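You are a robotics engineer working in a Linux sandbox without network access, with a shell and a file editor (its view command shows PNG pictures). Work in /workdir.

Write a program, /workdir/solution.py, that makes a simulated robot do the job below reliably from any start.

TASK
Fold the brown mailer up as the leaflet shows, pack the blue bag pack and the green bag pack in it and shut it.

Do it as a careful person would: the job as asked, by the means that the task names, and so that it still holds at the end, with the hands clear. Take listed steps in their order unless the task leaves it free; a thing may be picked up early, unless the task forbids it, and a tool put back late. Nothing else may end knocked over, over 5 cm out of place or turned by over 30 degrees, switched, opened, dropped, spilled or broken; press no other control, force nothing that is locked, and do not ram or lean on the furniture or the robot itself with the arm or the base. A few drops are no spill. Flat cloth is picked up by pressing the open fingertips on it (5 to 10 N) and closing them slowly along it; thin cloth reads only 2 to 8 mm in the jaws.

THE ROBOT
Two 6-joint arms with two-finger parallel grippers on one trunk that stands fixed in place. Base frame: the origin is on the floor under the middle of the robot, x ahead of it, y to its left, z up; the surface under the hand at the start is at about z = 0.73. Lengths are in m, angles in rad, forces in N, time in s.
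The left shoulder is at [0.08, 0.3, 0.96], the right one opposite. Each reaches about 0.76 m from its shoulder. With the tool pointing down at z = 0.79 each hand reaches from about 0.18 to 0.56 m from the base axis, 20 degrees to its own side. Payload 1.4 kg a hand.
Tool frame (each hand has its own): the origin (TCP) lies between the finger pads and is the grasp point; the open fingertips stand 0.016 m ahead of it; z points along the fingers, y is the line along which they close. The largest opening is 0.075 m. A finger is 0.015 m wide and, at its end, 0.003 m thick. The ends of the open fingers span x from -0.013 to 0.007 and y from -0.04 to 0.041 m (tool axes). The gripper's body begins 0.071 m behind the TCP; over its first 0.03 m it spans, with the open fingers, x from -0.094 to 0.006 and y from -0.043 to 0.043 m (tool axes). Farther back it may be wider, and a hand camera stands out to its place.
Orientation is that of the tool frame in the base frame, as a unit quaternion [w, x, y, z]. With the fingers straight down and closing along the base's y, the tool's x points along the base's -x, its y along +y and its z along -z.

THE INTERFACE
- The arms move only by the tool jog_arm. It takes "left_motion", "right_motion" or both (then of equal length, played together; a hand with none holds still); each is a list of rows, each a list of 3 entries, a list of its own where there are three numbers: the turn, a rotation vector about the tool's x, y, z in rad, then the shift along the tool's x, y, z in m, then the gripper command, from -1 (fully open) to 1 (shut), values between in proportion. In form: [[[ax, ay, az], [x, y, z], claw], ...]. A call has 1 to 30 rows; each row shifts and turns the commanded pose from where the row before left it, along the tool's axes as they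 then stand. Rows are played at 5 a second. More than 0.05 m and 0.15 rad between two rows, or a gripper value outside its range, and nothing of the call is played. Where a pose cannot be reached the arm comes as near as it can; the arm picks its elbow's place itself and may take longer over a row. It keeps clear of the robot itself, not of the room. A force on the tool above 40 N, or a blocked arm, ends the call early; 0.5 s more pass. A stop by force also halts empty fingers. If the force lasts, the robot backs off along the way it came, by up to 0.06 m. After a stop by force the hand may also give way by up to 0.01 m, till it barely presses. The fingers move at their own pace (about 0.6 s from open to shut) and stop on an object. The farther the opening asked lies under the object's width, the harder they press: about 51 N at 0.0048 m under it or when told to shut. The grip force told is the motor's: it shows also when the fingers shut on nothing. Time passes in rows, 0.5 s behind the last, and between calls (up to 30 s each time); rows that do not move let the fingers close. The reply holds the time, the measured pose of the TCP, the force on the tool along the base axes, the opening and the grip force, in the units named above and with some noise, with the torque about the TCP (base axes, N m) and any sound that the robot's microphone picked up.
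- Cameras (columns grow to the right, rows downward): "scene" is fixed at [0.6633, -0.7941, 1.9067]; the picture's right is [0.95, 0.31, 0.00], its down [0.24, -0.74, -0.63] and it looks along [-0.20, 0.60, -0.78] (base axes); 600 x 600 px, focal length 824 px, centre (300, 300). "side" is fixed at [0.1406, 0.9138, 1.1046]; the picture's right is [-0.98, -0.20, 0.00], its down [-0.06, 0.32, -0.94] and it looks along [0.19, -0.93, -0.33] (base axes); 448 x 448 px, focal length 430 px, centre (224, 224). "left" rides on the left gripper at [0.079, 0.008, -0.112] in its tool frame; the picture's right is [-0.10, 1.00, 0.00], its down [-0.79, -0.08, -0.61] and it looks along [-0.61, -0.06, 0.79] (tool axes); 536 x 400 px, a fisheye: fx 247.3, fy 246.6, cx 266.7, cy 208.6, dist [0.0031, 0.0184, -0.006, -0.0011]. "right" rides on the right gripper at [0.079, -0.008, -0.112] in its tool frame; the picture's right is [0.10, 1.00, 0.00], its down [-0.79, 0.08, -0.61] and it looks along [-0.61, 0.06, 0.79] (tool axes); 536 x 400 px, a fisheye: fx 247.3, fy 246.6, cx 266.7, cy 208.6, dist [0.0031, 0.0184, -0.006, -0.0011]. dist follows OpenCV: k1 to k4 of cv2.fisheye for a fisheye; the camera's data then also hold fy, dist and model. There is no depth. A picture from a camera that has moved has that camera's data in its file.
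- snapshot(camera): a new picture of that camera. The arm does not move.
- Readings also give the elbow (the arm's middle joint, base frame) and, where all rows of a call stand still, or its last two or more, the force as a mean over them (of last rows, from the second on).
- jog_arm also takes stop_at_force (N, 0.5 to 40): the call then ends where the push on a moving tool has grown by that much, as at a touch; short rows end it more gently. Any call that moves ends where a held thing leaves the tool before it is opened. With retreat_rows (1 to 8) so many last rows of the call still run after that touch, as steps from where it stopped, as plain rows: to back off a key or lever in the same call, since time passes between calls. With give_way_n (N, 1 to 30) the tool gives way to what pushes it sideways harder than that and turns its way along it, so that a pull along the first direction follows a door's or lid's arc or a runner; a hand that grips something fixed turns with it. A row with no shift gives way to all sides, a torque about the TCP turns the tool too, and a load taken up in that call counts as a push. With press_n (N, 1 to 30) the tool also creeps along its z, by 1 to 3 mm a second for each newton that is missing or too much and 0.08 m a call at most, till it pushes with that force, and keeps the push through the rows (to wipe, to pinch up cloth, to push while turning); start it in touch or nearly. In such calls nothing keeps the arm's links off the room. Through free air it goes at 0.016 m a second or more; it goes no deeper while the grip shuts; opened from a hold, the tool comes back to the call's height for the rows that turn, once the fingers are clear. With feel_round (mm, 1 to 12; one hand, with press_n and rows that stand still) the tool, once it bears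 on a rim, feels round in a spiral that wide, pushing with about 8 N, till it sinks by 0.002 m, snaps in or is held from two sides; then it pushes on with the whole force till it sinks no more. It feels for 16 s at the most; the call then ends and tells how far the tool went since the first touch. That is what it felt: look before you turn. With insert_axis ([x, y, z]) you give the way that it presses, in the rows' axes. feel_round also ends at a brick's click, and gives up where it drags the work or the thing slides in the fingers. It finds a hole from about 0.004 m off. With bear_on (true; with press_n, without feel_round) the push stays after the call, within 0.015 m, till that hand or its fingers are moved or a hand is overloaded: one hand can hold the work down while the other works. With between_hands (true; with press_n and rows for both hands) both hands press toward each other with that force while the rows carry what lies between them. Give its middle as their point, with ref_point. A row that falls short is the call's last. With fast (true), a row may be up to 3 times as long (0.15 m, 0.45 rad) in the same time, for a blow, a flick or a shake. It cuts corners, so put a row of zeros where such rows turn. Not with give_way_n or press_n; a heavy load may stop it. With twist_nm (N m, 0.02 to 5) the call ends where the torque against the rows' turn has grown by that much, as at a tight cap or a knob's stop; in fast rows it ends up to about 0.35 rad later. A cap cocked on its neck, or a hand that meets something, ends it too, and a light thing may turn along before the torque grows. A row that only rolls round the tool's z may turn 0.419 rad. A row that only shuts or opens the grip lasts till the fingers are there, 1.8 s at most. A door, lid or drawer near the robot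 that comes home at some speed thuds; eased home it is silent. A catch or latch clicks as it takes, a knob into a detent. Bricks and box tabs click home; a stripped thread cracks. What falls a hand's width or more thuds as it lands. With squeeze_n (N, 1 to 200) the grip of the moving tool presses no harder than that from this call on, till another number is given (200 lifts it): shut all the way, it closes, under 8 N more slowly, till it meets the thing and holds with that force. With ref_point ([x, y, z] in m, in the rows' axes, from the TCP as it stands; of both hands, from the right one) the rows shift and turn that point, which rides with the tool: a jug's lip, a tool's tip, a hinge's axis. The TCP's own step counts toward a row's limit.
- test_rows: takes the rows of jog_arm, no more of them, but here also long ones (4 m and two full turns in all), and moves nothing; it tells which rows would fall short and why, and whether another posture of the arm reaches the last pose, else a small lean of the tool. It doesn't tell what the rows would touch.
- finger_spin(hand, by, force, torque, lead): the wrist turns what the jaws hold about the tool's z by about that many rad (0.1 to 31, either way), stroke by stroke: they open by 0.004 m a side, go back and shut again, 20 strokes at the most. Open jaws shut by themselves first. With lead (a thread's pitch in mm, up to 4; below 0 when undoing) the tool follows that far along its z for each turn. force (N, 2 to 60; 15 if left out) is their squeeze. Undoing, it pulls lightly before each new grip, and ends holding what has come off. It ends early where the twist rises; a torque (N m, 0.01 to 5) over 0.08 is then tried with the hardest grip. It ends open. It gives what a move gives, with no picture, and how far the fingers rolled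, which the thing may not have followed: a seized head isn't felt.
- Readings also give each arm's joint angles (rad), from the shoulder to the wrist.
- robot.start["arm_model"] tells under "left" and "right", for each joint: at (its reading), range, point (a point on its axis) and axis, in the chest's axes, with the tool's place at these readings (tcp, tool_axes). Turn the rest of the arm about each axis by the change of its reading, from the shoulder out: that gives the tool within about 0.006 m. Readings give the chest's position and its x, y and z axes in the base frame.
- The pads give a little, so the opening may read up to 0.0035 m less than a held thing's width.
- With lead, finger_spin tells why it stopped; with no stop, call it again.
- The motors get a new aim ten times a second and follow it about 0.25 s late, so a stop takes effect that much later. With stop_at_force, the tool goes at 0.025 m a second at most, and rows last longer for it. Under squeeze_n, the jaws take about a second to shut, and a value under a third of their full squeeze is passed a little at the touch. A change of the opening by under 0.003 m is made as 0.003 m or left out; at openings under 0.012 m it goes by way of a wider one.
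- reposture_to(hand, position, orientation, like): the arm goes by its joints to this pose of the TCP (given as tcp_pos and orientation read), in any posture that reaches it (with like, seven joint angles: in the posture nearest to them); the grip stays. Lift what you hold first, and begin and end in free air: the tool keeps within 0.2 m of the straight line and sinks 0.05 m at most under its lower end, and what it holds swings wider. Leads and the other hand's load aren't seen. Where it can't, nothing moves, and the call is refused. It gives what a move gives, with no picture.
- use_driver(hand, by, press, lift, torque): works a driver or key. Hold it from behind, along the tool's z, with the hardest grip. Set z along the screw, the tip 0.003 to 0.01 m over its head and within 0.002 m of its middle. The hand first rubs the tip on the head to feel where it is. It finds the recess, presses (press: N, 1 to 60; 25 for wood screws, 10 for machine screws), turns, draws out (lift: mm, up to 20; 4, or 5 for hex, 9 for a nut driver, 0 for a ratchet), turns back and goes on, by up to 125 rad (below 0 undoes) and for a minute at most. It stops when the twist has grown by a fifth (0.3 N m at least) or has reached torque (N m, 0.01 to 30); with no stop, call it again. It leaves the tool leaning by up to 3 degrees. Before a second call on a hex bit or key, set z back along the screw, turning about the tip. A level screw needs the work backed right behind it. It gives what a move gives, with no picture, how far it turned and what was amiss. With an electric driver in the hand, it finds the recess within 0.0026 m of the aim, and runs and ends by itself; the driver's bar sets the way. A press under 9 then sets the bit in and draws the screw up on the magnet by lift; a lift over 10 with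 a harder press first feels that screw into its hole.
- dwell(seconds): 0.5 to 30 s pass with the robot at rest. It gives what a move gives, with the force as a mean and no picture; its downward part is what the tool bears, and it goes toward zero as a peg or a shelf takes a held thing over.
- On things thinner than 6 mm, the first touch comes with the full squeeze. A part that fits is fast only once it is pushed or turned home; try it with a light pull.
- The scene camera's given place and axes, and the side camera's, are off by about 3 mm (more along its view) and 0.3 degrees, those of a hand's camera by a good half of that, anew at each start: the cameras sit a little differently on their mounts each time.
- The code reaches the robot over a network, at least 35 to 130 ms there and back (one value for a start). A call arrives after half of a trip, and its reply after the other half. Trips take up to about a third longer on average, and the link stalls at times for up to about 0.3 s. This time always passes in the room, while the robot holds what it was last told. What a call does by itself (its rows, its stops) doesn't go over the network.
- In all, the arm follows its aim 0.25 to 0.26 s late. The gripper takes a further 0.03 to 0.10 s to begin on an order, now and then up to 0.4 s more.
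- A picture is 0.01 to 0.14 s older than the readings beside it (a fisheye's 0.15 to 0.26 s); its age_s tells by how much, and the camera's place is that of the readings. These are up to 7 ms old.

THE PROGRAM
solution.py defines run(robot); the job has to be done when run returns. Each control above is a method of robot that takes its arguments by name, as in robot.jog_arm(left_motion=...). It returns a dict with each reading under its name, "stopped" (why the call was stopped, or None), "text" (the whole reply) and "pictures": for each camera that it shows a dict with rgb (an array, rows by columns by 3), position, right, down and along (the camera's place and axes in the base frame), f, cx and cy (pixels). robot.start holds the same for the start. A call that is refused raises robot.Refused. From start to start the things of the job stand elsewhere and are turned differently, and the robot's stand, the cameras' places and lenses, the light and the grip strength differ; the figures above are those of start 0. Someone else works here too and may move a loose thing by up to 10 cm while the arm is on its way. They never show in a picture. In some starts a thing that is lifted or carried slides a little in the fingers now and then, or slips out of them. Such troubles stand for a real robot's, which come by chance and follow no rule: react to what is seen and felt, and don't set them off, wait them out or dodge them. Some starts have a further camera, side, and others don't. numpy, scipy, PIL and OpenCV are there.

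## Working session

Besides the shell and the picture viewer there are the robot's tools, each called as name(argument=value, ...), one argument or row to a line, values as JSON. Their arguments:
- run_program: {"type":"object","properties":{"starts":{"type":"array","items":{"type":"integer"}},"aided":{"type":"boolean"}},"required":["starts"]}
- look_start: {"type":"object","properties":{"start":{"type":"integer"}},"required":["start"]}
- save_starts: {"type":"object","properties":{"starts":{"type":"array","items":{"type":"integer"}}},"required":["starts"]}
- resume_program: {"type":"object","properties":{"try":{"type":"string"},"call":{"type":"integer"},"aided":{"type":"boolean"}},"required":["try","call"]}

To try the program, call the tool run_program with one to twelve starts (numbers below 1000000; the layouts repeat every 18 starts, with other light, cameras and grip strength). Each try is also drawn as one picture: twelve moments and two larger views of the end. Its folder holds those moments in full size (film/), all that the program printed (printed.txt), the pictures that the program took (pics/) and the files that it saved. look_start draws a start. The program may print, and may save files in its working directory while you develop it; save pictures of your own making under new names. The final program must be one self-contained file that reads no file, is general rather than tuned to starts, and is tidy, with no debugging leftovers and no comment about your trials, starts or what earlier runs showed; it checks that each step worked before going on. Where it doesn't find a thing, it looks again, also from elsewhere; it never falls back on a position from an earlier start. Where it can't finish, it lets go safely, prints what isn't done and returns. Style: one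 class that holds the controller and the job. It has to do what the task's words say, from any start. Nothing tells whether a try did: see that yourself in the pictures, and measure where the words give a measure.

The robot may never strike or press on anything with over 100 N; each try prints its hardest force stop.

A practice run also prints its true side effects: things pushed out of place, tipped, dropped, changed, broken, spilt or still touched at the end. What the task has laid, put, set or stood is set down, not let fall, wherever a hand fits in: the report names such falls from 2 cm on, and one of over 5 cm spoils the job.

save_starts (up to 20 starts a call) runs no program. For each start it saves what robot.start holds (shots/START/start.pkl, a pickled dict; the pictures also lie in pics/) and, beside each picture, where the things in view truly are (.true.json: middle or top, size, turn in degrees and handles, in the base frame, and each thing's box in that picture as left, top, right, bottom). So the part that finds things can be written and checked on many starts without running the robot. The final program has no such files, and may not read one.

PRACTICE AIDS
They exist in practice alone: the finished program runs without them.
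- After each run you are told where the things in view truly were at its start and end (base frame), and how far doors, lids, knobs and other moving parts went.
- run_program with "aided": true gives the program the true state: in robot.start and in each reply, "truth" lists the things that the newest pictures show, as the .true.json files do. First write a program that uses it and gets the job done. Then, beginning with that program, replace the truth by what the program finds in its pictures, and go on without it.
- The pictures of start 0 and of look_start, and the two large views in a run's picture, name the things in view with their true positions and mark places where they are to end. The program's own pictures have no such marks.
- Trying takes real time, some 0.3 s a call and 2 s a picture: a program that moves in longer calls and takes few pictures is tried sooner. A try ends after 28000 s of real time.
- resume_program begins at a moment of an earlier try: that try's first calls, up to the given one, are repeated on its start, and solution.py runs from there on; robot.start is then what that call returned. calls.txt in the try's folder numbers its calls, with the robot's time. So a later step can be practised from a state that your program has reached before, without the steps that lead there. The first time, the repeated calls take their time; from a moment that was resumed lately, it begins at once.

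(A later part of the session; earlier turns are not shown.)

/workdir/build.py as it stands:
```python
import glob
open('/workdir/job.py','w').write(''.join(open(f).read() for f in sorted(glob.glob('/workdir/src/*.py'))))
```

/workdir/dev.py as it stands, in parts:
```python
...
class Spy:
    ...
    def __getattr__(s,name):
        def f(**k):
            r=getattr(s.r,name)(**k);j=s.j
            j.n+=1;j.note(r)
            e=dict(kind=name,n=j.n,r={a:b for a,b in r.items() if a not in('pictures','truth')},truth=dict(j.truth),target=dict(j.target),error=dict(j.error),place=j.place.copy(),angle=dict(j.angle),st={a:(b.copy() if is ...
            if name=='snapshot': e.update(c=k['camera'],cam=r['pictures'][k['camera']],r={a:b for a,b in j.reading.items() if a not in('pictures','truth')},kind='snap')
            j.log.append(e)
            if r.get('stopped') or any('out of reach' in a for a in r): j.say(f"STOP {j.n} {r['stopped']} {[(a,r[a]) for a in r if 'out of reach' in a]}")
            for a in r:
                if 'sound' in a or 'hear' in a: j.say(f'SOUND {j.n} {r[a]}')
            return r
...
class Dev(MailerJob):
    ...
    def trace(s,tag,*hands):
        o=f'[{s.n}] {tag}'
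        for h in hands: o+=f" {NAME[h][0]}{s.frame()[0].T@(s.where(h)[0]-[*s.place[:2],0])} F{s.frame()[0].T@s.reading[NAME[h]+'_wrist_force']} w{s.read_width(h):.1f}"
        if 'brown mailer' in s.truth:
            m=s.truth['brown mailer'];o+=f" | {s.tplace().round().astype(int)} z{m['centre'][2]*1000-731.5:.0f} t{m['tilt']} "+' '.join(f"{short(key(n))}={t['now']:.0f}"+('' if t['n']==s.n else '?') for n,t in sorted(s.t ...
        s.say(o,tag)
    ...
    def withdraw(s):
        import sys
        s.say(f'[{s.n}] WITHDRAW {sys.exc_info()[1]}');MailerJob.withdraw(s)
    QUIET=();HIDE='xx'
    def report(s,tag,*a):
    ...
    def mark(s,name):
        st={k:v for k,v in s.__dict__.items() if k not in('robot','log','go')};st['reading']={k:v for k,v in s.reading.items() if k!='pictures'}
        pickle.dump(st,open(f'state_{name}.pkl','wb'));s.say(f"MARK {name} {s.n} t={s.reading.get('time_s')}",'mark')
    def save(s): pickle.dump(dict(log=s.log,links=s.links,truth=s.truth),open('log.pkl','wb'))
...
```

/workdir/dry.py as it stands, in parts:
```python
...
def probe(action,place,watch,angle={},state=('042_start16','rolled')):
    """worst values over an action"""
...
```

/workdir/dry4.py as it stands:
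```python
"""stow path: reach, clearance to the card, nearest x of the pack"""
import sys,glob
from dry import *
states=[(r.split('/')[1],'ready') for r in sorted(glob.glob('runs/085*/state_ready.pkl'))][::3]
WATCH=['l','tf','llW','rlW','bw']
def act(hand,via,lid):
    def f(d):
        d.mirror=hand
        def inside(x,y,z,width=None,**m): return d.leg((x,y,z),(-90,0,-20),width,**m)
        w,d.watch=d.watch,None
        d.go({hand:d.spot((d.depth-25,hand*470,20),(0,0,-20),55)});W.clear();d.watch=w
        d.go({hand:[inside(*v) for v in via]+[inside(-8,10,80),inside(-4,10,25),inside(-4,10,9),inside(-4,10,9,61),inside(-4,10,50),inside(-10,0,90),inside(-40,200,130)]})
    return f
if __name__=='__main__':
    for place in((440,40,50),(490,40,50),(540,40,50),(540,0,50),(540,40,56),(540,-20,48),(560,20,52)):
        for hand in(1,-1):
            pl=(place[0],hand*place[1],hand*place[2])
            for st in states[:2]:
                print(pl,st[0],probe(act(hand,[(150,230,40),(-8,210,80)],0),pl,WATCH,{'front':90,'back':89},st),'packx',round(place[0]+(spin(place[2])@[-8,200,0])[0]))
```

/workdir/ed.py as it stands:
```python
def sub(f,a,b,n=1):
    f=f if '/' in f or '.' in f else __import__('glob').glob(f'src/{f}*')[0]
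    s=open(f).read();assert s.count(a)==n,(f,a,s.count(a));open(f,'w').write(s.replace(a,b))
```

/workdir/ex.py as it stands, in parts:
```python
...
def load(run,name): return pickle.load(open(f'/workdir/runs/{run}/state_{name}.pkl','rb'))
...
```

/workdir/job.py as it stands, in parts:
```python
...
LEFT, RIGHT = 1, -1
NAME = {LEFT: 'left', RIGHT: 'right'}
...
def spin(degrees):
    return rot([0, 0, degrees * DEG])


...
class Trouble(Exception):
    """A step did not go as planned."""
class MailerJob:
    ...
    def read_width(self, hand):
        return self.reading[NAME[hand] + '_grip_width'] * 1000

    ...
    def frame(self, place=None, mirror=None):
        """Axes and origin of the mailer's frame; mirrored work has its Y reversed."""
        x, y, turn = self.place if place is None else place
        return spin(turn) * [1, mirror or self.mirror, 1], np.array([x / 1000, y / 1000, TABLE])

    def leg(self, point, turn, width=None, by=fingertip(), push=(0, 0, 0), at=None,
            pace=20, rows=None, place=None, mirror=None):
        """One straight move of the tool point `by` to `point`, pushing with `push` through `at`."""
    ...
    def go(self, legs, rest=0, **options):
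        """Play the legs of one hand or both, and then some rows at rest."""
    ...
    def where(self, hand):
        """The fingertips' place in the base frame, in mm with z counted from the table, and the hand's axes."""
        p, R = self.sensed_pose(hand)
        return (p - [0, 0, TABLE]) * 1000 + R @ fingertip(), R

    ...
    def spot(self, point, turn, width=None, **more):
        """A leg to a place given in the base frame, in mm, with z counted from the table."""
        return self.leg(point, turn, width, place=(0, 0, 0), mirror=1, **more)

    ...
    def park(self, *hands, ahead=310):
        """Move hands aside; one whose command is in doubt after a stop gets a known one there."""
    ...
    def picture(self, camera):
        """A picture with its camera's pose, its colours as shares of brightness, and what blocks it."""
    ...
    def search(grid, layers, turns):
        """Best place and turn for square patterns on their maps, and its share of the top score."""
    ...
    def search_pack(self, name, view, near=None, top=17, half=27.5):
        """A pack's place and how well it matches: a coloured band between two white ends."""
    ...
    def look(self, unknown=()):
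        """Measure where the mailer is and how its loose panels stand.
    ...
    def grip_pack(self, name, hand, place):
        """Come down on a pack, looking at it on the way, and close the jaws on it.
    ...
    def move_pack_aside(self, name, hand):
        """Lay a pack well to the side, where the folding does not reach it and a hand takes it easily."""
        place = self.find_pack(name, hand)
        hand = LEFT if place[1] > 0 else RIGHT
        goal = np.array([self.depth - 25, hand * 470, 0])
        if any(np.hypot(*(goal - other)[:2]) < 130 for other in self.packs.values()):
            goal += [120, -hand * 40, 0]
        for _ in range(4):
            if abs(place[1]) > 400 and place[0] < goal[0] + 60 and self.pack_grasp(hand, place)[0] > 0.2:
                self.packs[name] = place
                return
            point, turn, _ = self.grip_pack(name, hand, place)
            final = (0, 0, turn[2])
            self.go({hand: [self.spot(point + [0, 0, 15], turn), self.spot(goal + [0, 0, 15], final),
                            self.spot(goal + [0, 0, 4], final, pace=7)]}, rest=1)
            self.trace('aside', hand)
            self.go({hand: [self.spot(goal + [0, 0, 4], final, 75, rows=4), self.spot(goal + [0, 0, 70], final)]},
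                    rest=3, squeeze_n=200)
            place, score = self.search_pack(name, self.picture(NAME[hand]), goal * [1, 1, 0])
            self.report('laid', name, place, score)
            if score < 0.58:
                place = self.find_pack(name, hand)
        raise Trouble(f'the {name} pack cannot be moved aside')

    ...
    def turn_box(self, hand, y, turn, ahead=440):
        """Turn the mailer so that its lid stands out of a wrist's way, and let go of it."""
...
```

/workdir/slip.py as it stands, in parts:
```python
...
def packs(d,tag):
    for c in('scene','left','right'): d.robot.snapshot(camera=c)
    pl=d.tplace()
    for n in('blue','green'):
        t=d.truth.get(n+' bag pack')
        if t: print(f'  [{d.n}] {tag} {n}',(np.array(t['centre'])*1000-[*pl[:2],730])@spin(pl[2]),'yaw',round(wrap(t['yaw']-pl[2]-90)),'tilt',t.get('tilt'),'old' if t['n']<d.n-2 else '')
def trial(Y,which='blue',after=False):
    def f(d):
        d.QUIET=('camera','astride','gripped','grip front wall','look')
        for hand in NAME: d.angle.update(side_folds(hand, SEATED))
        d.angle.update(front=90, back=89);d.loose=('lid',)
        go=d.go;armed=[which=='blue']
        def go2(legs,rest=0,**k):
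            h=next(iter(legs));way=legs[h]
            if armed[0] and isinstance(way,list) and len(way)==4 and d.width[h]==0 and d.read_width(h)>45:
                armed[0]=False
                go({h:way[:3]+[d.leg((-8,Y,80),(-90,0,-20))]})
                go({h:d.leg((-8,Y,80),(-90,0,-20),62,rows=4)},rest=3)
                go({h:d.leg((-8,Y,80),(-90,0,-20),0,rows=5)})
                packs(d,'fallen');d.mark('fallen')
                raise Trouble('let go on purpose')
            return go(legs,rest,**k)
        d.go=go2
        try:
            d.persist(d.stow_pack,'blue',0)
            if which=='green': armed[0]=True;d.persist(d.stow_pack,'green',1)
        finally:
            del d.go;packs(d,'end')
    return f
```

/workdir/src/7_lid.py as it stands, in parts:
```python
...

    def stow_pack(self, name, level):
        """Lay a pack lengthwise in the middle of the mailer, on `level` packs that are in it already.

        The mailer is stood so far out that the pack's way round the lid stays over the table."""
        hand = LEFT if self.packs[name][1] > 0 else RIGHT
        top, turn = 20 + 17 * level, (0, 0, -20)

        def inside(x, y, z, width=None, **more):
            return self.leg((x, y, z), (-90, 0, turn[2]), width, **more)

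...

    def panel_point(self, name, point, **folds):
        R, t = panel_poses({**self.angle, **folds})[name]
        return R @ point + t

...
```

resume_program(
  try="085_start52",
  call=255,
  aided=true,
)

```text
start 52: the program ran to its end; ended at 1016 s after 151 calls; force stops 0; side effects: pack blue broken; order box front is still touched; pack blue is still touched; picture: runs/097_start52/film.png
truly, at the start (base frame, m): brown mailer middle [0.508, -0.143, 0.731], turned 29.0 degrees; blue bag pack middle [0.609, 0.276, 0.738], turned 138.0 degrees; brown mailer inside top [0.506, -0.139, 0.733], turned 29.0 degrees; green bag pack middle [0.58, -0.358, 0.738], turned -87.0 degrees; brown mailer left inner wall middle [0.344, -0.235, 0.731], turned to -0.0 degrees (shut 90.0, open 0.0); brown mailer left front ear middle [0.449, -0.27, 0.731], turned to -0.0 degrees (shut 90.0, open 0.0); brown mailer left wall top middle [0.372, -0.219, 0.731], turned to -0.0 degrees (shut 90.0, open 0.0); brown mailer left outer wall middle [0.401, -0.203, 0.731], turned to -0.0 degrees (shut 90.0, open 0.0); brown mailer tuck flap middle [0.389, 0.07, 0.731], turned to -0.0 degrees (shut 90.0, open 0.0)
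truly, at the end (base frame, m): brown mailer middle [0.256, 0.398, 0.892], turned -5.0 degrees; blue bag pack middle [0.247, 0.434, 0.897], turned 175.0 degrees; brown mailer inside top [0.257, 0.402, 0.892], turned -5.0 degrees; green bag pack middle [0.437, -0.474, 0.738], turned -179.0 degrees; brown mailer front wall middle [0.266, 0.349, 0.934], turned to 82.0 degrees (shut 90.0, open 0.0); brown mailer left inner wall middle [0.186, 0.413, 0.948], turned to 98.5 degrees (shut 90.0, open 0.0); brown mailer back wall middle [0.266, 0.461, 0.903], turned to 82.6 degrees (shut 90.0, open 0.0); brown mailer left outer wall middle [0.179, 0.414, 0.949], turned to 89.5 degrees (shut 90.0, open 0.0); brown mailer left wall top middle [0.192, 0.421, 0.975], turned to 80.7 degrees (shut 90.0, open 0.0); brown mailer left back ear middle [0.182, 0.447, 0.94], turned to 89.6 degrees (shut 90.0, open 0.0); brown mailer right inner wall middle [0.348, 0.398, 0.892], turned to 98.5 degrees (shut 90.0, open 0.0); brown mailer right front ear middle [0.352, 0.365, 0.9], turned to 89.9 degrees (shut 90.0, open 0.0); brown mailer right outer wall middle [0.354, 0.397, 0.888], turned to 89.5 degrees (shut 90.0, open 0.0); brown mailer lid middle [0.294, 0.492, 0.974], turned to 0.2 degrees (shut 90.0, open 0.0); brown mailer left lid wing middle [0.197, 0.501, 1.008], turned to 1.2 degrees (shut 90.0, open 0.0); brown mailer right lid wing middle [0.391, 0.482, 0.94], turned to 0.3 degrees (shut 90.0, open 0.0)
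truly, parts that move: brown mailer left inner wall turns from 90 (shut) to 0 (open) degrees: -0 at the start, -0 to 98.7 on the way, 98.5 at the end; brown mailer left front ear turns from 90 (shut) to 0 (open) degrees: -0 at the start, -0 to 89.9 on the way, 89.9 at the end; brown mailer left wall top turns from 90 (shut) to 0 (open) degrees: -0 at the start, -0 to 80.8 on the way, 80.7 at the end; brown mailer left outer wall turns from 90 (shut) to 0 (open) degrees: -0 at the start, -0 to 89.6 on the way, 89.5 at the end; brown mailer tuck flap turns from 90 (shut) to 0 (open) degrees: -0 at the start, -0 to 0.3 on the way, 0.3 at the end; brown mailer front wall turns from 90 (shut) to 0 (open) degrees: 90.4 at the start, 82 to 90.4 on the way, 82 at the end; brown mailer right inner wall turns from 90 (shut) to 0 (open) degrees: 97.8 at the start, 97.6 to 98.5 on the way, 98.5 at the end; brown mailer right wall top turns from 90 (shut) to 0 (open) degrees: 81.4 at the start, 80.9 to 81.6 on the way, 80.9 at the end
[273] near blue [433.5 475.5   0. ] 0.76 err [-2.5  5.5 -1. ]
[275] near blue [431.  477.5   0. ] 0.67 err [-5.   7.5 -1. ]
  [283] fallen blue [-6.7 65.4 52. ] yaw 0 tilt 48 
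  [283] fallen green [-492.5 -214.     8. ] yaw 35 tilt 0 
MARK fallen 283 t=800.9
Setback: let go on purpose.
[283] WITHDRAW let go on purpose
[304] inside blue [494.5  79.1 125.8] 0.23 err [ 22.5  -8.9 -20.2]
[307] pack blue [624. 456. 168.] 0.16 err [-28.   8.  22.]
[308] pack blue [156.  20.   0.] 0.13 err [ 44. -68.  34.]
[310] pack blue [504. 512.  54.] 0.17 err [32. 64. 88.]
[311] pack blue [156.  24.   0.] 0.12 err [ 44. -64.  34.]
[313] pack blue [296. 220.   0.] 0.14 err [  4. -48.  34.]
[314] pack blue [736. 152.   0.] 0.13 err [84. 64. 34.]
[316] pack blue [488. 140. 144.] 0.50 err [16. 52. -2.]
[317] pack blue [248. 260.  90.] 0.13 err [-44.  -8. -56.]
[319] pack blue [512. 168.  84.] 0.54 err [ 40.  80. -62.]
[320] pack blue [248. 260.  90.] 0.13 err [-44.  -8. -56.]
[320] edge blue [476.  80.  54.] 0.53
Setback: the blue pack is not found lying flat.
[322] WITHDRAW the blue pack is not found lying flat
[353] inside blue [518.3  74.6 140.6] 0.86 err [-1.7  4.6  0.6]
[356] inside blue [518.3  74.6 140.6] 0.86 err [-1.7  4.6  0.6]
[358] again l[10.6 16.4 21.5] F[-0.5  1.   6.7] w0.0 | [540  56  53] z-0 t0 back=89 front=90 Lbe=90? Lfe=90? Li=98 Lo=90 Lt=81 Rbe=90? Rfe=90 Ri=98 Ro=90? Rt=82
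[363] inside blue [527.3  79.1 138.6] 0.86 err [-1.7  4.1  0.6]
[365] again l[13.  13.7 20.7] F[ 0.2 -1.   7. ] w0.0 | [541  56  53] z-0 t0 back=89 front=90 Lbe=90? Lfe=90? Li=98 Lo=90 Lt=81 Rbe=90? Rfe=90 Ri=98 Ro=90? Rt=82
[370] inside blue [534.8  82.1 138.6] 0.85 err [-0.2  4.1 -0.4]
[372] again l[10.2  8.  20.8] F[-0.5  1.9  5.8] w0.0 | [543  53  53] z-0 t0 back=89 front=89 Lbe=90? Lfe=90 Li=98 Lo=90 Lt=81 Rbe=90? Rfe=90 Ri=98 Ro=90? Rt=82
SOUND 375 crack
[377] inside blue [474.8  -1.9 164.6] -0.16 err [-75.2  86.1  17.6]
Setback: the blue pack is not seen in the middle of the mailer.
[377] WITHDRAW the blue pack is not seen in the middle of the mailer
  [406] end blue [ 35.1  12.1 167. ] yaw 0 tilt 29 
  [406] end green [-852.9 -256.3    8. ] yaw 6 tilt 0 
TROUBLE the mailer is not seen
[406] end l[101.3 423.7 180.6] F[ 3.5 -1.5 -0.2] w58.0 r[-520.5  -21.1  182.2] F[ 1.1 -3.3  1.6] w74.5 | [256 398  85] z160 t25 back=83 front=82 Lbe=90 Lfe=90? Li=98 Lo=90 Lt=81 Rbe=90? Rfe=90 Ri=98 Ro=90 Rt=81?
```

```bash
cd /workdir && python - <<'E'
from dev import *
from PIL import Image, ImageDraw
L=pickle.load(open('runs/097_start52/log.pkl','rb'))['log']
for e in L:
    if 353<=e['n']<=380 and e['kind']!='snap':
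        j=MailerJob.__new__(MailerJob);j.__dict__.update(e['st']);j.reading=e['r']
        T=e['truth'];m=T['brown mailer'];pl=np.array([m['centre'][0]*1000,m['centre'][1]*1000,m['yaw']+90]);t=T['blue bag pack']
        print(e['n'],'tip',(j.where(1)[0]-[*pl[:2],0])@spin(pl[2]),'F',np.array(e['r']['left_wrist_force'])@spin(pl[2]),'w',round(j.read_width(1),1),e['r']['left_finger_force'],'pack',(np.array(t['centre'])*1000-[*pl[:2],730])@spin(pl[2]),t['tilt'],'box z',m['centre'][2],e['r'].get('heard'))
S=[e for e in L if e['kind']=='snap' and e['n'] in(281,282,283,304,316,319,353,363,370,377,404,405)]
M=Image.new('RGB',(4*480,3*400))
for i,e in enumerate(S):
    im=Image.fromarray(np.array(e['cam']['rgb'],np.uint8));im.thumbnail((480,400));ImageDraw.Draw(im).text((5,5),f"{e['n']} {e['c']}",fill=(255,255,0));M.paste(im,((i%4)*480,(i//4)*400))
M.save('v/a.png')
import glob
O=[]
for f in glob.glob('runs/0[6-9]*/full.txt'):
    last=None
    for l in open(f):
        m=re.search(r'look \[ *([-\d.]+) +([-\d.]+) +([-\d.]+) *\]',l)
        if m: last=np.array(m.groups(),float)
        m=re.search(r'inside (\w+) \[ *([-\d.]+) +([-\d.]+) +([-\d.]+) *\] ([-\d.]+)',l)
        if m and last is not None and '097' not in f:
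            p=np.array(m.groups()[1:4],float);o=np.r_[p[:2]-last[:2],0]@spin(last[2]);O.append((o[0],o[1],(p[2]-last[2])%180-90,float(m[5])))
O=np.array(O);print(len(O));print(np.percentile(O,[0,2,10,50,90,98,100],axis=0).round(2).tolist())
E
```

```text
354 tip [-35.6 205.3 131.5] F [ 1.9 -2.5  0.7] w 60.5 0.0 pack [ 7.5 22.4 11. ] 0 box z 0.731 None
355 tip [-5.3  6.7 88.1] F [-1.3  9.3 -0.9] w 60.5 0.1 pack [ 7.5 22.4 11. ] 0 box z 0.731 None
357 tip [ 3.1 29.7 21.3] F [-0.8  2.   7. ] w 64.5 0.0 pack [ 6.7 22.6 12. ] 1 box z 0.732 None
358 tip [ 5.8 22.5 21.5] F [-0.5  1.   6.7] w 0.0 10.9 pack [ 6. 22. 11.] 0 box z 0.731 None
359 tip [ 4.3 25.4 27.3] F [-0.7  2.  -2.7] w 0.0 11.3 pack [ 6. 22. 11.] 0 box z 0.731 None
360 tip [-7.9  9.5 21.2] F [0.4 1.2 6.3] w 0.0 11.0 pack [ 6. 22. 11.] 0 box z 0.731 None
361 tip [-4.3  7.8 47.7] F [-0.4  0.9 -2.9] w 60.7 0.0 pack [10.8 20.6 11. ] 0 box z 0.731 None
362 tip [-11.8   8.3  92.6] F [ 0.2  1.3 -1.9] w 60.7 0.1 pack [10.8 20.6 11. ] 0 box z 0.731 None
364 tip [ 6.9 28.8 22. ] F [-0.6 -0.8  8.5] w 64.5 0.1 pack [12.2 20.4 13. ] 2 box z 0.733 None
365 tip [ 7.7 20.6 20.7] F [ 0.2 -1.   7. ] w 0.0 10.4 pack [12. 19. 11.] 0 box z 0.731 None
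366 tip [ 7.3 29.  23.7] F [-0.  -0.3 -3.4] w 0.0 9.7 pack [12. 19. 11.] 0 box z 0.731 None
367 tip [-10.2  12.   21.3] F [-1.2  8.9  7.4] w 0.0 11.1 pack [12. 19. 11.] 0 box z 0.731 None
368 tip [-4.5  7.8 51.1] F [ 1.   1.5 -2.9] w 60.5 0.0 pack [18.4 18.8 11. ] 0 box z 0.731 None
369 tip [-11.5   5.8  91.6] F [-1.4 -2.9 -2.1] w 60.5 0.1 pack [18.4 18.8 11. ] 0 box z 0.731 None
371 tip [ 6.5 25.3 21.9] F [-2.1  0.7  6.7] w 65.5 0.1 pack [19. 18. 14.] 4 box z 0.735 None
372 tip [ 6.3 18.4 20.8] F [-0.5  1.9  5.8] w 0.0 1.5 pack [20.2 16.4 11. ] 0 box z 0.731 None
373 tip [ 6.6 25.8 22.9] F [-1.6  1.1 -2.8] w 0.0 2.2 pack [20.2 16.4 11. ] 0 box z 0.731 None
374 tip [-7.5 17.2  7. ] F [-0.1  2.9  2.1] w 0.0 2.0 pack [22.4 16.9 11. ] 0 box z 0.731 None
375 tip [-23.   15.3  44.7] F [ 0.7  1.1 -3. ] w 52.7 0.0 pack [29.3 15.5 52. ] 4 box z 0.767 crack
376 tip [-23.9  14.7  87.6] F [ 1.4 -0.5 -2.4] w 53.0 0.0 pack [28.5 14.9 95. ] 4 box z 0.81 None
378 tip [-22.8  16.2  79.4] F [ 0.7 -8.1 -1.7] w 53.0 0.0 pack [29.6 14.9 88. ] 5 box z 0.802 None
379 tip [-23.9  15.8  80.4] F [ 2.  -8.7 -1.8] w 53.0 0.0 pack [29.6 14.9 89. ] 5 box z 0.803 None
380 tip [-22.1  15.4  73.5] F [ 0.9 -8.  -1.9] w 57.0 0.1 pack [30.1 14.1 82. ] 5 box z 0.795 None
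121
[[-8.71, -8.37, -2.0, 0.67], [-7.13, -6.79, -2.0, 0.72], [-5.49, -4.33, -2.0, 0.74], [-1.24, 0.55, 0.0, 0.83], [1.47, 3.99, 0.0, 0.87], [3.7, 7.05, 2.0, 0.9], [4.52, 16.63, 2.0, 0.91]]
```

View /workdir/v/a.png

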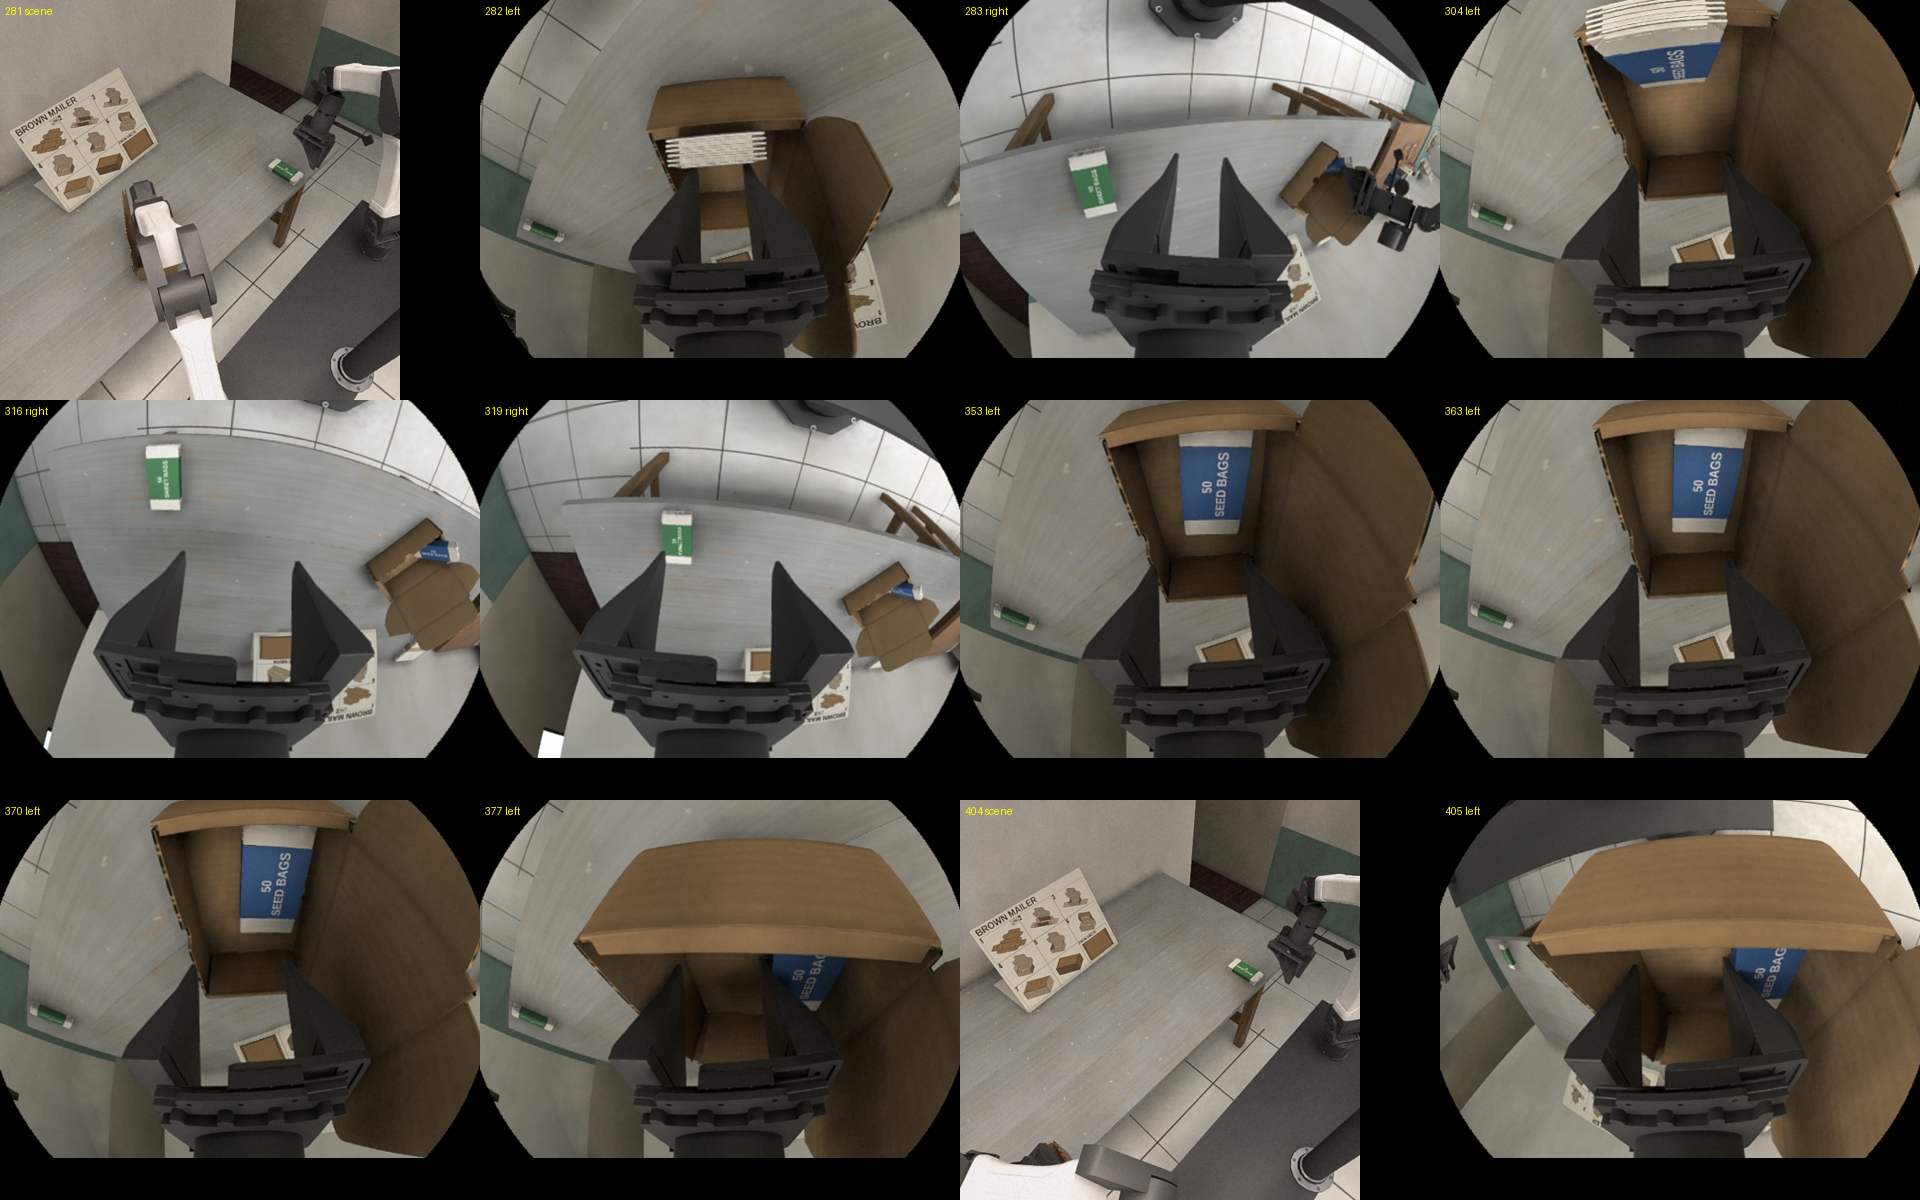

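```bash
cd /workdir && python - <<'E'
s=open('src/7_lid.py').read()
a=s.index("    def stow_pack(self, name, level):");b=s.index("    def panel_point(")
new='''    def inside(self, x, y, z, width=None, **more):
        """A leg of the packing hand, with its jaws across the mailer."""
        return self.leg((x, y, z), (-90, 0, -20), width, **more)

    def face_packer(self, name):
        """Stand the mailer for the hand on a pack's side, so far out that the way round the lid stays over the table."""
        hand, out = LEFT if self.packs[name][1] > 0 else RIGHT, np.clip(self.limit - 700, 0, 95)
        self.turn_box(hand, 40 + out / 6, 50 + out / 20, 440 + out)
        self.mirror = hand
        return hand

    def reach_in(self, hand):
        self.go({hand: [dict(self.inside(-40, 200, 130, 61), swing=True), self.inside(-8, 86, 125)]})

    def reach_out(self, hand):
        self.go({hand: self.inside(-40, 200, 130)})
        self.look()

    def locate_pack(self, name, hand, top):
        """X and Y of a pack that lies flat in the mailer, or None."""
        self.go({hand: self.inside(-10, 0, 90, 61)}, rest=4)
        place, score = self.search_pack(name, self.picture(NAME[hand]), self.place + [0, 0, 90], top)
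        offset = (self.frame()[0].T @ [*(place - self.place)[:2], 0])[:2]
        self.report('inside', name, place, score, offset)
        return offset if score > 0.55 and (np.abs(offset) < (35, 45)).all() else None

    def pinch_pack(self, hand, x, y, z):
        """Lower the open jaws to a place in the mailer and close them; if they hold no pack, draw them up again."""
        self.go({hand: [self.inside(x, y, z + 40, 67), self.inside(x, y, z, pace=7)]}, rest=2)
        if self.where(hand)[0][2] < z + 7:
            self.go({hand: self.inside(x, y, z, 0, rows=7)}, squeeze_n=10)
            self.trace('pinched', hand)
            if self.read_width(hand) > 45:
                return True
        self.go({hand: [self.inside(x, y, z + 40), self.inside(x, y, max(z + 40, 90))]}, squeeze_n=200)
        return False

    def lay_pack(self, name, hand, y, top):
        """Set the held pack down in the mailer and let go of it."""
        self.go({hand: [self.inside(-4, y, top + 5, pace=10), self.inside(-4, y, top - 11, pace=8)]}, rest=2)
        if self.read_width(hand) < 45:
            raise Trouble(f'the {name} pack has slipped from the jaws')
        self.go({hand: [self.inside(-4, y, top - 11, 61, rows=4), self.inside(-4, y, 50, pace=8)]}, squeeze_n=200)

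    def clear_rim(self, hand):
        """Feel for a pack that leans on the side wall, and lay it flat on the table."""
        if self.pinch_pack(hand, -8, 86, 70):
            self.go({hand: [self.inside(-8, 86, 165, pace=12), self.inside(-8, 220, 165), self.inside(60, 230, 100),
                            self.inside(200, 260, 8, pace=8)]}, rest=2)
            self.trace('cleared', hand)
            self.go({hand: [self.inside(200, 260, 8, 75, rows=4), self.inside(200, 260, 130)]}, squeeze_n=200)
            self.reach_in(hand)

    def centre_pack(self, name, hand, top, laid):
        """See that a pack lies in the mailer's middle: slide it there by its top, and lay it anew if it has fallen in."""
        for _ in range(8):
            offset = self.locate_pack(name, hand, top)
            if offset is None:
                break
            x, y = offset
            if laid and abs(x) < 11 and abs(y) < 8:
                return self.reach_out(hand)
            if abs(x + 2) < 6 and self.pinch_pack(hand, x, y, top - 11):
                self.go({hand: self.inside(x, y, top + 5, pace=8)})
                self.lay_pack(name, hand, 0, top)
                laid = True
            else:
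                start, way = np.array([np.clip(x, -16, 14), y, top]), np.array([-3 - x, -y, 0])
                push = 2 * way / (np.linalg.norm(way) + 1) - [0, 0, 4]
                self.go({hand: [self.inside(*start + [0, 0, 45], 0, rows=5), self.inside(*start, pace=7),
                                self.inside(*start, push=(0, 0, -4), rows=3), self.inside(*start + way, push=push, pace=5)]},
                        rest=2)
                self.trace('shoved', hand)
                self.go({hand: [self.inside(*start + way, rows=2), self.inside(-10, 0, 90)]})
            self.reach_out(hand)
            self.reach_in(hand)
        raise Trouble(f'the {name} pack is not seen in the middle of the mailer')

    def stow_pack(self, name, level):
        """Lay a pack lengthwise in the middle of the mailer, on `level` packs that are in it already."""
        top, hand = 20 + 17 * level, self.face_packer(name)
        if self.attempt:
            self.reach_in(hand)
            self.clear_rim(hand)
            if self.locate_pack(name, hand, top) is not None:
                return self.centre_pack(name, hand, top, laid=False)
            self.reach_out(hand)
            self.turn_box(hand, -70, 0)
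            self.move_pack_aside(name, hand)
            self.park(LEFT, RIGHT)
            hand = self.face_packer(name)
        point, turn, middle = self.grip_pack(name, hand, self.packs[name])
        self.go({hand: [self.spot(point + [0, 0, 20], turn), self.inside(150, 230, 40),
                        self.inside(-8, 210, 80), self.inside(-8, middle, 80)]})
        self.trace('above', hand)
        if self.read_width(hand) < 45:
            raise Trouble(f'the {name} pack has slipped from the jaws')
        self.lay_pack(name, hand, middle, top)
        self.centre_pack(name, hand, top, laid=True)

'''
open('src/7_lid.py','w').write(s[:a]+new+s[b:])
from ed import sub
sub('3',"        if any(np.hypot(*(goal - other)[:2]) < 130 for other in self.packs.values()):","        if any(np.hypot(*(goal - at)[:2]) < 130 for other, at in self.packs.items() if other != name):")
import build
E
cat > dry6.py <<'E'
from dry4 import *
def act(hand):
    def f(d):
        d.mirror=hand;d.read_width=lambda h:55;d.where=lambda h:(np.zeros(3),None)
        d.reach_in(hand);d.clear_rim(hand)
    return f
def act2(hand,x,y):
    def f(d):
        d.mirror=hand;d.go({hand:d.inside(-10,0,90,61)});W.clear()
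        d.go({hand:[d.inside(x,y,65,0),d.inside(x,y,20)]})
    return f
for out in(0,95):
    for hand in(1,-1):
        pl=(440+out,hand*(40+out/6),hand*(50+out/20))
        for st in states[:2]:
            print(pl,st[0],probe(act(hand),pl,WATCH,{'front':90,'back':89},st))
        for x in(-16,14): print('  shove',x,probe(act2(hand,x,-26),pl,WATCH+['fw'],{'front':90,'back':89},states[1]))
E
timeout 500 python dry6.py
```

```text
(440, 40.0, 50.0) 085_start52 lim 0.31 l 4 1; slab 63 58; far -462; card 5 llW l 24;
(440, 40.0, 50.0) 085_start56 lim 0.25 l 4 1; slab 58 58; far -462; card 5 llW l 25;
  shove -16 lim 0.86 l 4 1; slab 178 4; far -526; card 20 fw l 5;
  shove 14 lim 0.85 l 4 3; slab 184 1; far -548; card -1 l l 5;
(440, -40.0, -50.0) 085_start52 lim 0.3 r 4 1; slab 60 58; far -462; card 5 rlW r 24;
(440, -40.0, -50.0) 085_start56 lim 0.25 r 4 1; slab 61 57; far -462; card 5 rlW r 25;
  shove -16 lim 0.92 r 4 1; slab 172 4; far -527; card 20 fw r 5;
  shove 14 lim 0.91 r 4 1; slab 184 1; far -549; card -1 l r 5;
(535, 55.833333333333336, 54.75) 085_start52 lim 0.31 l 4 1; slab 117 13; far -551; card 5 llW l 24;
(535, 55.833333333333336, 54.75) 085_start56 lim 0.25 l 4 1; slab 117 13; far -550; card 5 llW l 25;
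  shove -16 lim 0.46 l 4 4; slab 204 7; far -626; card 20 fw l 7;
  shove 14 lim 0.3 l 3 6; slab 209 9; far -646; card -1 l l 8;
(535, -55.833333333333336, -54.75) 085_start52 lim 0.3 r 4 1; slab 117 13; far -551; card 5 rlW r 24;
(535, -55.833333333333336, -54.75) 085_start56 lim 0.25 r 4 1; slab 117 13; far -551; card 5 rlW r 25;
  shove -16 lim 0.59 r 4 3; slab 220 6; far -628; card 20 fw r 6;
  shove 14 lim 0.55 r 4 4; slab 225 7; far -646; card -1 l r 6;
```

```bash
cd /workdir && python - <<'E'
from ed import sub
sub('7','np.clip(x, -16, 14)','np.clip(x, -22, 8)')
import build
s=open('slip.py').read()
s=s.replace("def trial(Y,which='blue',after=False):","def trial(Y,which='blue',X=-8):").replace("(-8,Y,80)","(X,Y,80)").replace("d.read_width(h)>45:","d.read_width(h)>45 and sys._getframe(1).f_code.co_name=='stow_pack':").replace("from dev import *","import sys\nfrom dev import *")
s=s.replace("        d.go=go2\n","""        d.go=go2
        tr=d.trace
        def tr2(tag,*a):
            if tag in('shoved','pinched','cleared'): packs(d,tag)
            tr(tag,*a)
        d.trace=tr2;d.HIDE='ear|wall|wing'
""").replace("del d.go;","del d.go,d.trace;")
s=s.replace("    for n in('blue','green'):\n        t=d.truth.get(n+' bag pack')\n        if t:","    for n in('blue','green'):\n        t=d.truth.get(n+' bag pack')\n        if t and t['centre'][1]>-.4:")
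open('slip.py','w').write(s)
s=open('dev.py').read().replace("'sounds','go')","'sounds','go','trace')").replace("'log','go')","'log','go','trace')");open('dev.py','w').write(s)
E
cat solution.py
```

```text
import sys; sys.path.insert(0,'/workdir')
from slip import *
run=main(trial(70),('085_start52','roll_side1'))
```

resume_program(
  try="085_start52",
  call=255,
  aided=true,
)

```text
start 52: the program ran to its end; ended at 969 s after 118 calls; force stops 0; side effects: none; picture: runs/098_start52/film.png
truly, at the start (base frame, m): brown mailer middle [0.508, -0.143, 0.731], turned 29.0 degrees; blue bag pack middle [0.609, 0.276, 0.738], turned 138.0 degrees; brown mailer inside top [0.506, -0.139, 0.733], turned 29.0 degrees; green bag pack middle [0.58, -0.358, 0.738], turned -87.0 degrees; brown mailer left inner wall middle [0.344, -0.235, 0.731], turned to -0.0 degrees (shut 90.0, open 0.0); brown mailer left front ear middle [0.449, -0.27, 0.731], turned to -0.0 degrees (shut 90.0, open 0.0); brown mailer left wall top middle [0.372, -0.219, 0.731], turned to -0.0 degrees (shut 90.0, open 0.0); brown mailer left outer wall middle [0.401, -0.203, 0.731], turned to -0.0 degrees (shut 90.0, open 0.0); brown mailer tuck flap middle [0.389, 0.07, 0.731], turned to -0.0 degrees (shut 90.0, open 0.0)
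truly, at the end (base frame, m): brown mailer middle [0.537, 0.058, 0.731], turned -36.0 degrees; blue bag pack middle [0.536, 0.061, 0.741], turned 146.0 degrees; brown mailer inside top [0.54, 0.061, 0.733], turned -36.0 degrees; green bag pack middle [0.437, -0.474, 0.738], turned -179.0 degrees; brown mailer left lid wing middle [0.487, 0.165, 0.843], turned to -1.3 degrees (shut 90.0, open 0.0); brown mailer left wall top middle [0.464, 0.111, 0.791], turned to 80.6 degrees (shut 90.0, open 0.0); brown mailer left outer wall middle [0.462, 0.113, 0.761], turned to 89.6 degrees (shut 90.0, open 0.0); brown mailer left inner wall middle [0.467, 0.108, 0.763], turned to 98.6 degrees (shut 90.0, open 0.0); brown mailer tuck flap middle [0.573, 0.107, 0.921], turned to 0.0 degrees (shut 90.0, open 0.0); brown mailer lid middle [0.571, 0.104, 0.843], turned to -1.3 degrees (shut 90.0, open 0.0); brown mailer back wall middle [0.569, 0.102, 0.761], turned to 89.0 degrees (shut 90.0, open 0.0)
truly, parts that move: brown mailer left inner wall turns from 90 (shut) to 0 (open) degrees: -0 at the start, -0 to 98.7 on the way, 98.6 at the end; brown mailer left front ear turns from 90 (shut) to 0 (open) degrees: -0 at the start, -0 to -0 on the way, -0 at the end; brown mailer left wall top turns from 90 (shut) to 0 (open) degrees: -0 at the start, -0 to 80.6 on the way, 80.6 at the end; brown mailer left outer wall turns from 90 (shut) to 0 (open) degrees: -0 at the start, -0 to 89.6 on the way, 89.6 at the end; brown mailer tuck flap turns from 90 (shut) to 0 (open) degrees: -0 at the start, -0 to -0 on the way, 0 at the end; brown mailer front wall turns from 90 (shut) to 0 (open) degrees: 90.4 at the start, 89.7 to 90.4 on the way, 89.7 at the end; brown mailer right inner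 wall turns from 90 (shut) to 0 (open) degrees: 97.8 at the start, 97.8 to 97.8 on the way, 97.8 at the end; brown mailer right wall top turns from 90 (shut) to 0 (open) degrees: 81.4 at the start, 81.4 to 81.4 on the way, 81.4 at the end
[273] near blue [432.  475.5   0. ] 0.75 err [-4.   5.5 -1. ]
[275] near blue [431.  477.5   0. ] 0.66 err [-5.   7.5 -1. ]
  [283] fallen blue [-2.3 58.8 48. ] yaw 0 tilt 43 
MARK fallen 283 t=804.0
Setback: let go on purpose.
[283] WITHDRAW let go on purpose
  [307] pinched blue [-5.6 56.6 47. ] yaw 0 tilt 41 
[307] pinched l[-6.6 90.5 64.7] F[-0.1  0.5  2.6] w54.0 | [535  53  56] z-0 t0 
  [312] cleared blue [203.3 211.9  16. ] yaw -1 tilt 8 
[312] cleared l[202.  258.3   9.7] F[-3.5  2.8  1.5] w54.0 | [535  53  56] z-0 t0 
[316] inside blue [475.    1.3 163.8] 0.20 [-80.6  15.4] err [ 3.  21.3 18.8]
[333] pack blue [472. 348. 144.] 0.80 err [ 0.  8. -1.]
[335] near blue [469.5 347.  144. ] 0.73 err [-2.5  7.  -1. ]
[337] near blue [470.  347.5 144. ] 0.61 err [-2.   7.5 -1. ]
[340] aside l[-32.4 545.9   2.7] F[ 0.  -0.1  2.3] w54.0 | [466 -75   0] z-0 t0 
[342] laid blue [430.  473.5   2. ] 0.72 err [-6.   6.5  1. ]
[355] near blue [430.5 471.    0. ] 0.73 err [-5.5  4.  -1. ]
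[357] near blue [432.5 473.    2. ] 0.65 err [-3.5  6.   1. ]
[361] above l[-7.1  3.5 78.1] F[-0.4 10.5 -1.1] w54.0 | [537  54  56] z-0 t0 
[365] inside blue [535.7  66.9 145.4] 0.87 [5.6 3.3] err [-0.3  5.9 -0.6]
  [373] end blue [ 1.8  2.6 11. ] yaw 2 tilt 0
```

```bash
cd /workdir && python - <<'E'
from ed import sub
sub('7','self.pinch_pack(hand, -8, 86, 70)','self.pinch_pack(hand, -8, 82, 72)')
sub('7','self.inside(-8, 86, 165, pace=12)','self.inside(-8, 82, 165, pace=12)')
sub('7','self.inside(-8, 86, 125)','self.inside(-8, 82, 125)')
import build
E
sed -i 's/trial([^)]*)/trial(108)/' solution.py
```

```text
(no output)
```

resume_program(
  try="085_start52",
  call=255,
  aided=true,
)

```text
start 52: the program ran to its end; ended at 968 s after 118 calls; force stops 0; side effects: none; picture: runs/099_start52/film.png
truly, at the start (base frame, m): brown mailer middle [0.508, -0.143, 0.731], turned 29.0 degrees; blue bag pack middle [0.609, 0.276, 0.738], turned 138.0 degrees; brown mailer inside top [0.506, -0.139, 0.733], turned 29.0 degrees; green bag pack middle [0.58, -0.358, 0.738], turned -87.0 degrees; brown mailer left inner wall middle [0.344, -0.235, 0.731], turned to -0.0 degrees (shut 90.0, open 0.0); brown mailer left front ear middle [0.449, -0.27, 0.731], turned to -0.0 degrees (shut 90.0, open 0.0); brown mailer left wall top middle [0.372, -0.219, 0.731], turned to -0.0 degrees (shut 90.0, open 0.0); brown mailer left outer wall middle [0.401, -0.203, 0.731], turned to -0.0 degrees (shut 90.0, open 0.0); brown mailer tuck flap middle [0.389, 0.07, 0.731], turned to -0.0 degrees (shut 90.0, open 0.0)
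truly, at the end (base frame, m): brown mailer middle [0.537, 0.057, 0.731], turned -35.0 degrees; blue bag pack middle [0.536, 0.059, 0.741], turned 145.0 degrees; brown mailer inside top [0.539, 0.061, 0.733], turned -35.0 degrees; green bag pack middle [0.437, -0.474, 0.738], turned -179.0 degrees; brown mailer left lid wing middle [0.484, 0.164, 0.843], turned to -1.3 degrees (shut 90.0, open 0.0); brown mailer left wall top middle [0.463, 0.109, 0.791], turned to 80.6 degrees (shut 90.0, open 0.0); brown mailer left outer wall middle [0.46, 0.111, 0.761], turned to 89.6 degrees (shut 90.0, open 0.0); brown mailer left inner wall middle [0.466, 0.107, 0.763], turned to 98.6 degrees (shut 90.0, open 0.0); brown mailer tuck flap middle [0.571, 0.107, 0.921], turned to 0.0 degrees (shut 90.0, open 0.0); brown mailer lid middle [0.569, 0.104, 0.843], turned to -1.4 degrees (shut 90.0, open 0.0); brown mailer back wall middle [0.568, 0.102, 0.761], turned to 89.0 degrees (shut 90.0, open 0.0)
truly, parts that move: brown mailer left inner wall turns from 90 (shut) to 0 (open) degrees: -0 at the start, -0 to 98.7 on the way, 98.6 at the end; brown mailer left front ear turns from 90 (shut) to 0 (open) degrees: -0 at the start, -0 to -0 on the way, -0 at the end; brown mailer left wall top turns from 90 (shut) to 0 (open) degrees: -0 at the start, -0 to 80.6 on the way, 80.6 at the end; brown mailer left outer wall turns from 90 (shut) to 0 (open) degrees: -0 at the start, -0 to 89.6 on the way, 89.6 at the end; brown mailer tuck flap turns from 90 (shut) to 0 (open) degrees: -0 at the start, -0 to -0 on the way, 0 at the end; brown mailer front wall turns from 90 (shut) to 0 (open) degrees: 90.4 at the start, 89.7 to 90.4 on the way, 89.7 at the end; brown mailer right inner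 wall turns from 90 (shut) to 0 (open) degrees: 97.8 at the start, 97.8 to 97.8 on the way, 97.8 at the end; brown mailer right wall top turns from 90 (shut) to 0 (open) degrees: 81.4 at the start, 81.4 to 81.4 on the way, 81.4 at the end
[273] near blue [432.  475.5   0. ] 0.75 err [-4.   5.5 -1. ]
[275] near blue [431.  477.5   0. ] 0.66 err [-5.   7.5 -1. ]
  [283] fallen blue [ -5.1 118.4  48. ] yaw 0 tilt 47 
MARK fallen 283 t=803.8
Setback: let go on purpose.
[283] WITHDRAW let go on purpose
  [307] pinched blue [ -5.6 119.2  48. ] yaw 0 tilt 46 
[307] pinched l[-5.7 86.  67.3] F[-0.3 -0.4  3.2] w54.0 | [535  54  56] z-0 t0 
  [312] cleared blue [201.9 312.3  16. ] yaw 1 tilt 9 
[312] cleared l[199.7 267.4   6.5] F[-3.6  3.2  1.5] w54.0 | [535  54  56] z-0 t0 
[316] inside blue [474.8   3.4 165.9] 0.20 [-80.6  15.4] err [ 83.8 -31.6  18.9]
[333] pack blue [388. 400. 144.] 0.81 err [-3.  5. -3.]
[335] near blue [385.5 402.  146. ] 0.72 err [-5.5  7.  -1. ]
[337] near blue [387.5 401.  146. ] 0.61 err [-3.5  6.  -1. ]
[340] aside l[-30.4 544.8   2.4] F[ 1.1 -0.3  2. ] w54.0 | [465 -77   0] z-0 t0 
[342] laid blue [434.5 472.    0. ] 0.73 err [-6.5  6.  -1. ]
[355] near blue [438. 471.   0.] 0.73 err [-3.  5. -1.]
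[357] near blue [437. 470.   0.] 0.66 err [-4.  4. -1.]
[361] above l[-8.3 -1.4 79.8] F[-0.3  7.9  0.1] w54.2 | [536  56  56] z-0 t0 
[365] inside blue [535.1  64.8 145.8] 0.86 [3.2 1.6] err [-0.9  5.8  0.8]
  [373] end blue [ 1.1  2.  11. ] yaw 0 tilt 0
```

```bash
cd /workdir && python - <<'E'
s=open('slip.py').read()
s=s.replace("X=-8):","X=-8,shift=0):").replace("                packs(d,'fallen');","""                if shift:
                    top=20+17*(which=='green')
                    go({h:[d.inside(X,Y,top+45),d.inside(X,Y,top,pace=7),d.inside(X,Y,top,push=(0,0,-4),rows=3),d.inside(X+shift,Y,top,push=(2*np.sign(shift),0,-4),pace=5)]},rest=2)
                    packs(d,'displaced');tr('displaced',h)
                    go({h:[d.inside(X+shift,Y,top,rows=2),d.inside(-8,Y,90)]})
                packs(d,'fallen');""")
open('slip.py','w').write(s)
E
sed -i "s/trial([^)]*)/trial(22,'blue',-8,-22)/" solution.py
```

```text
(no output)
```

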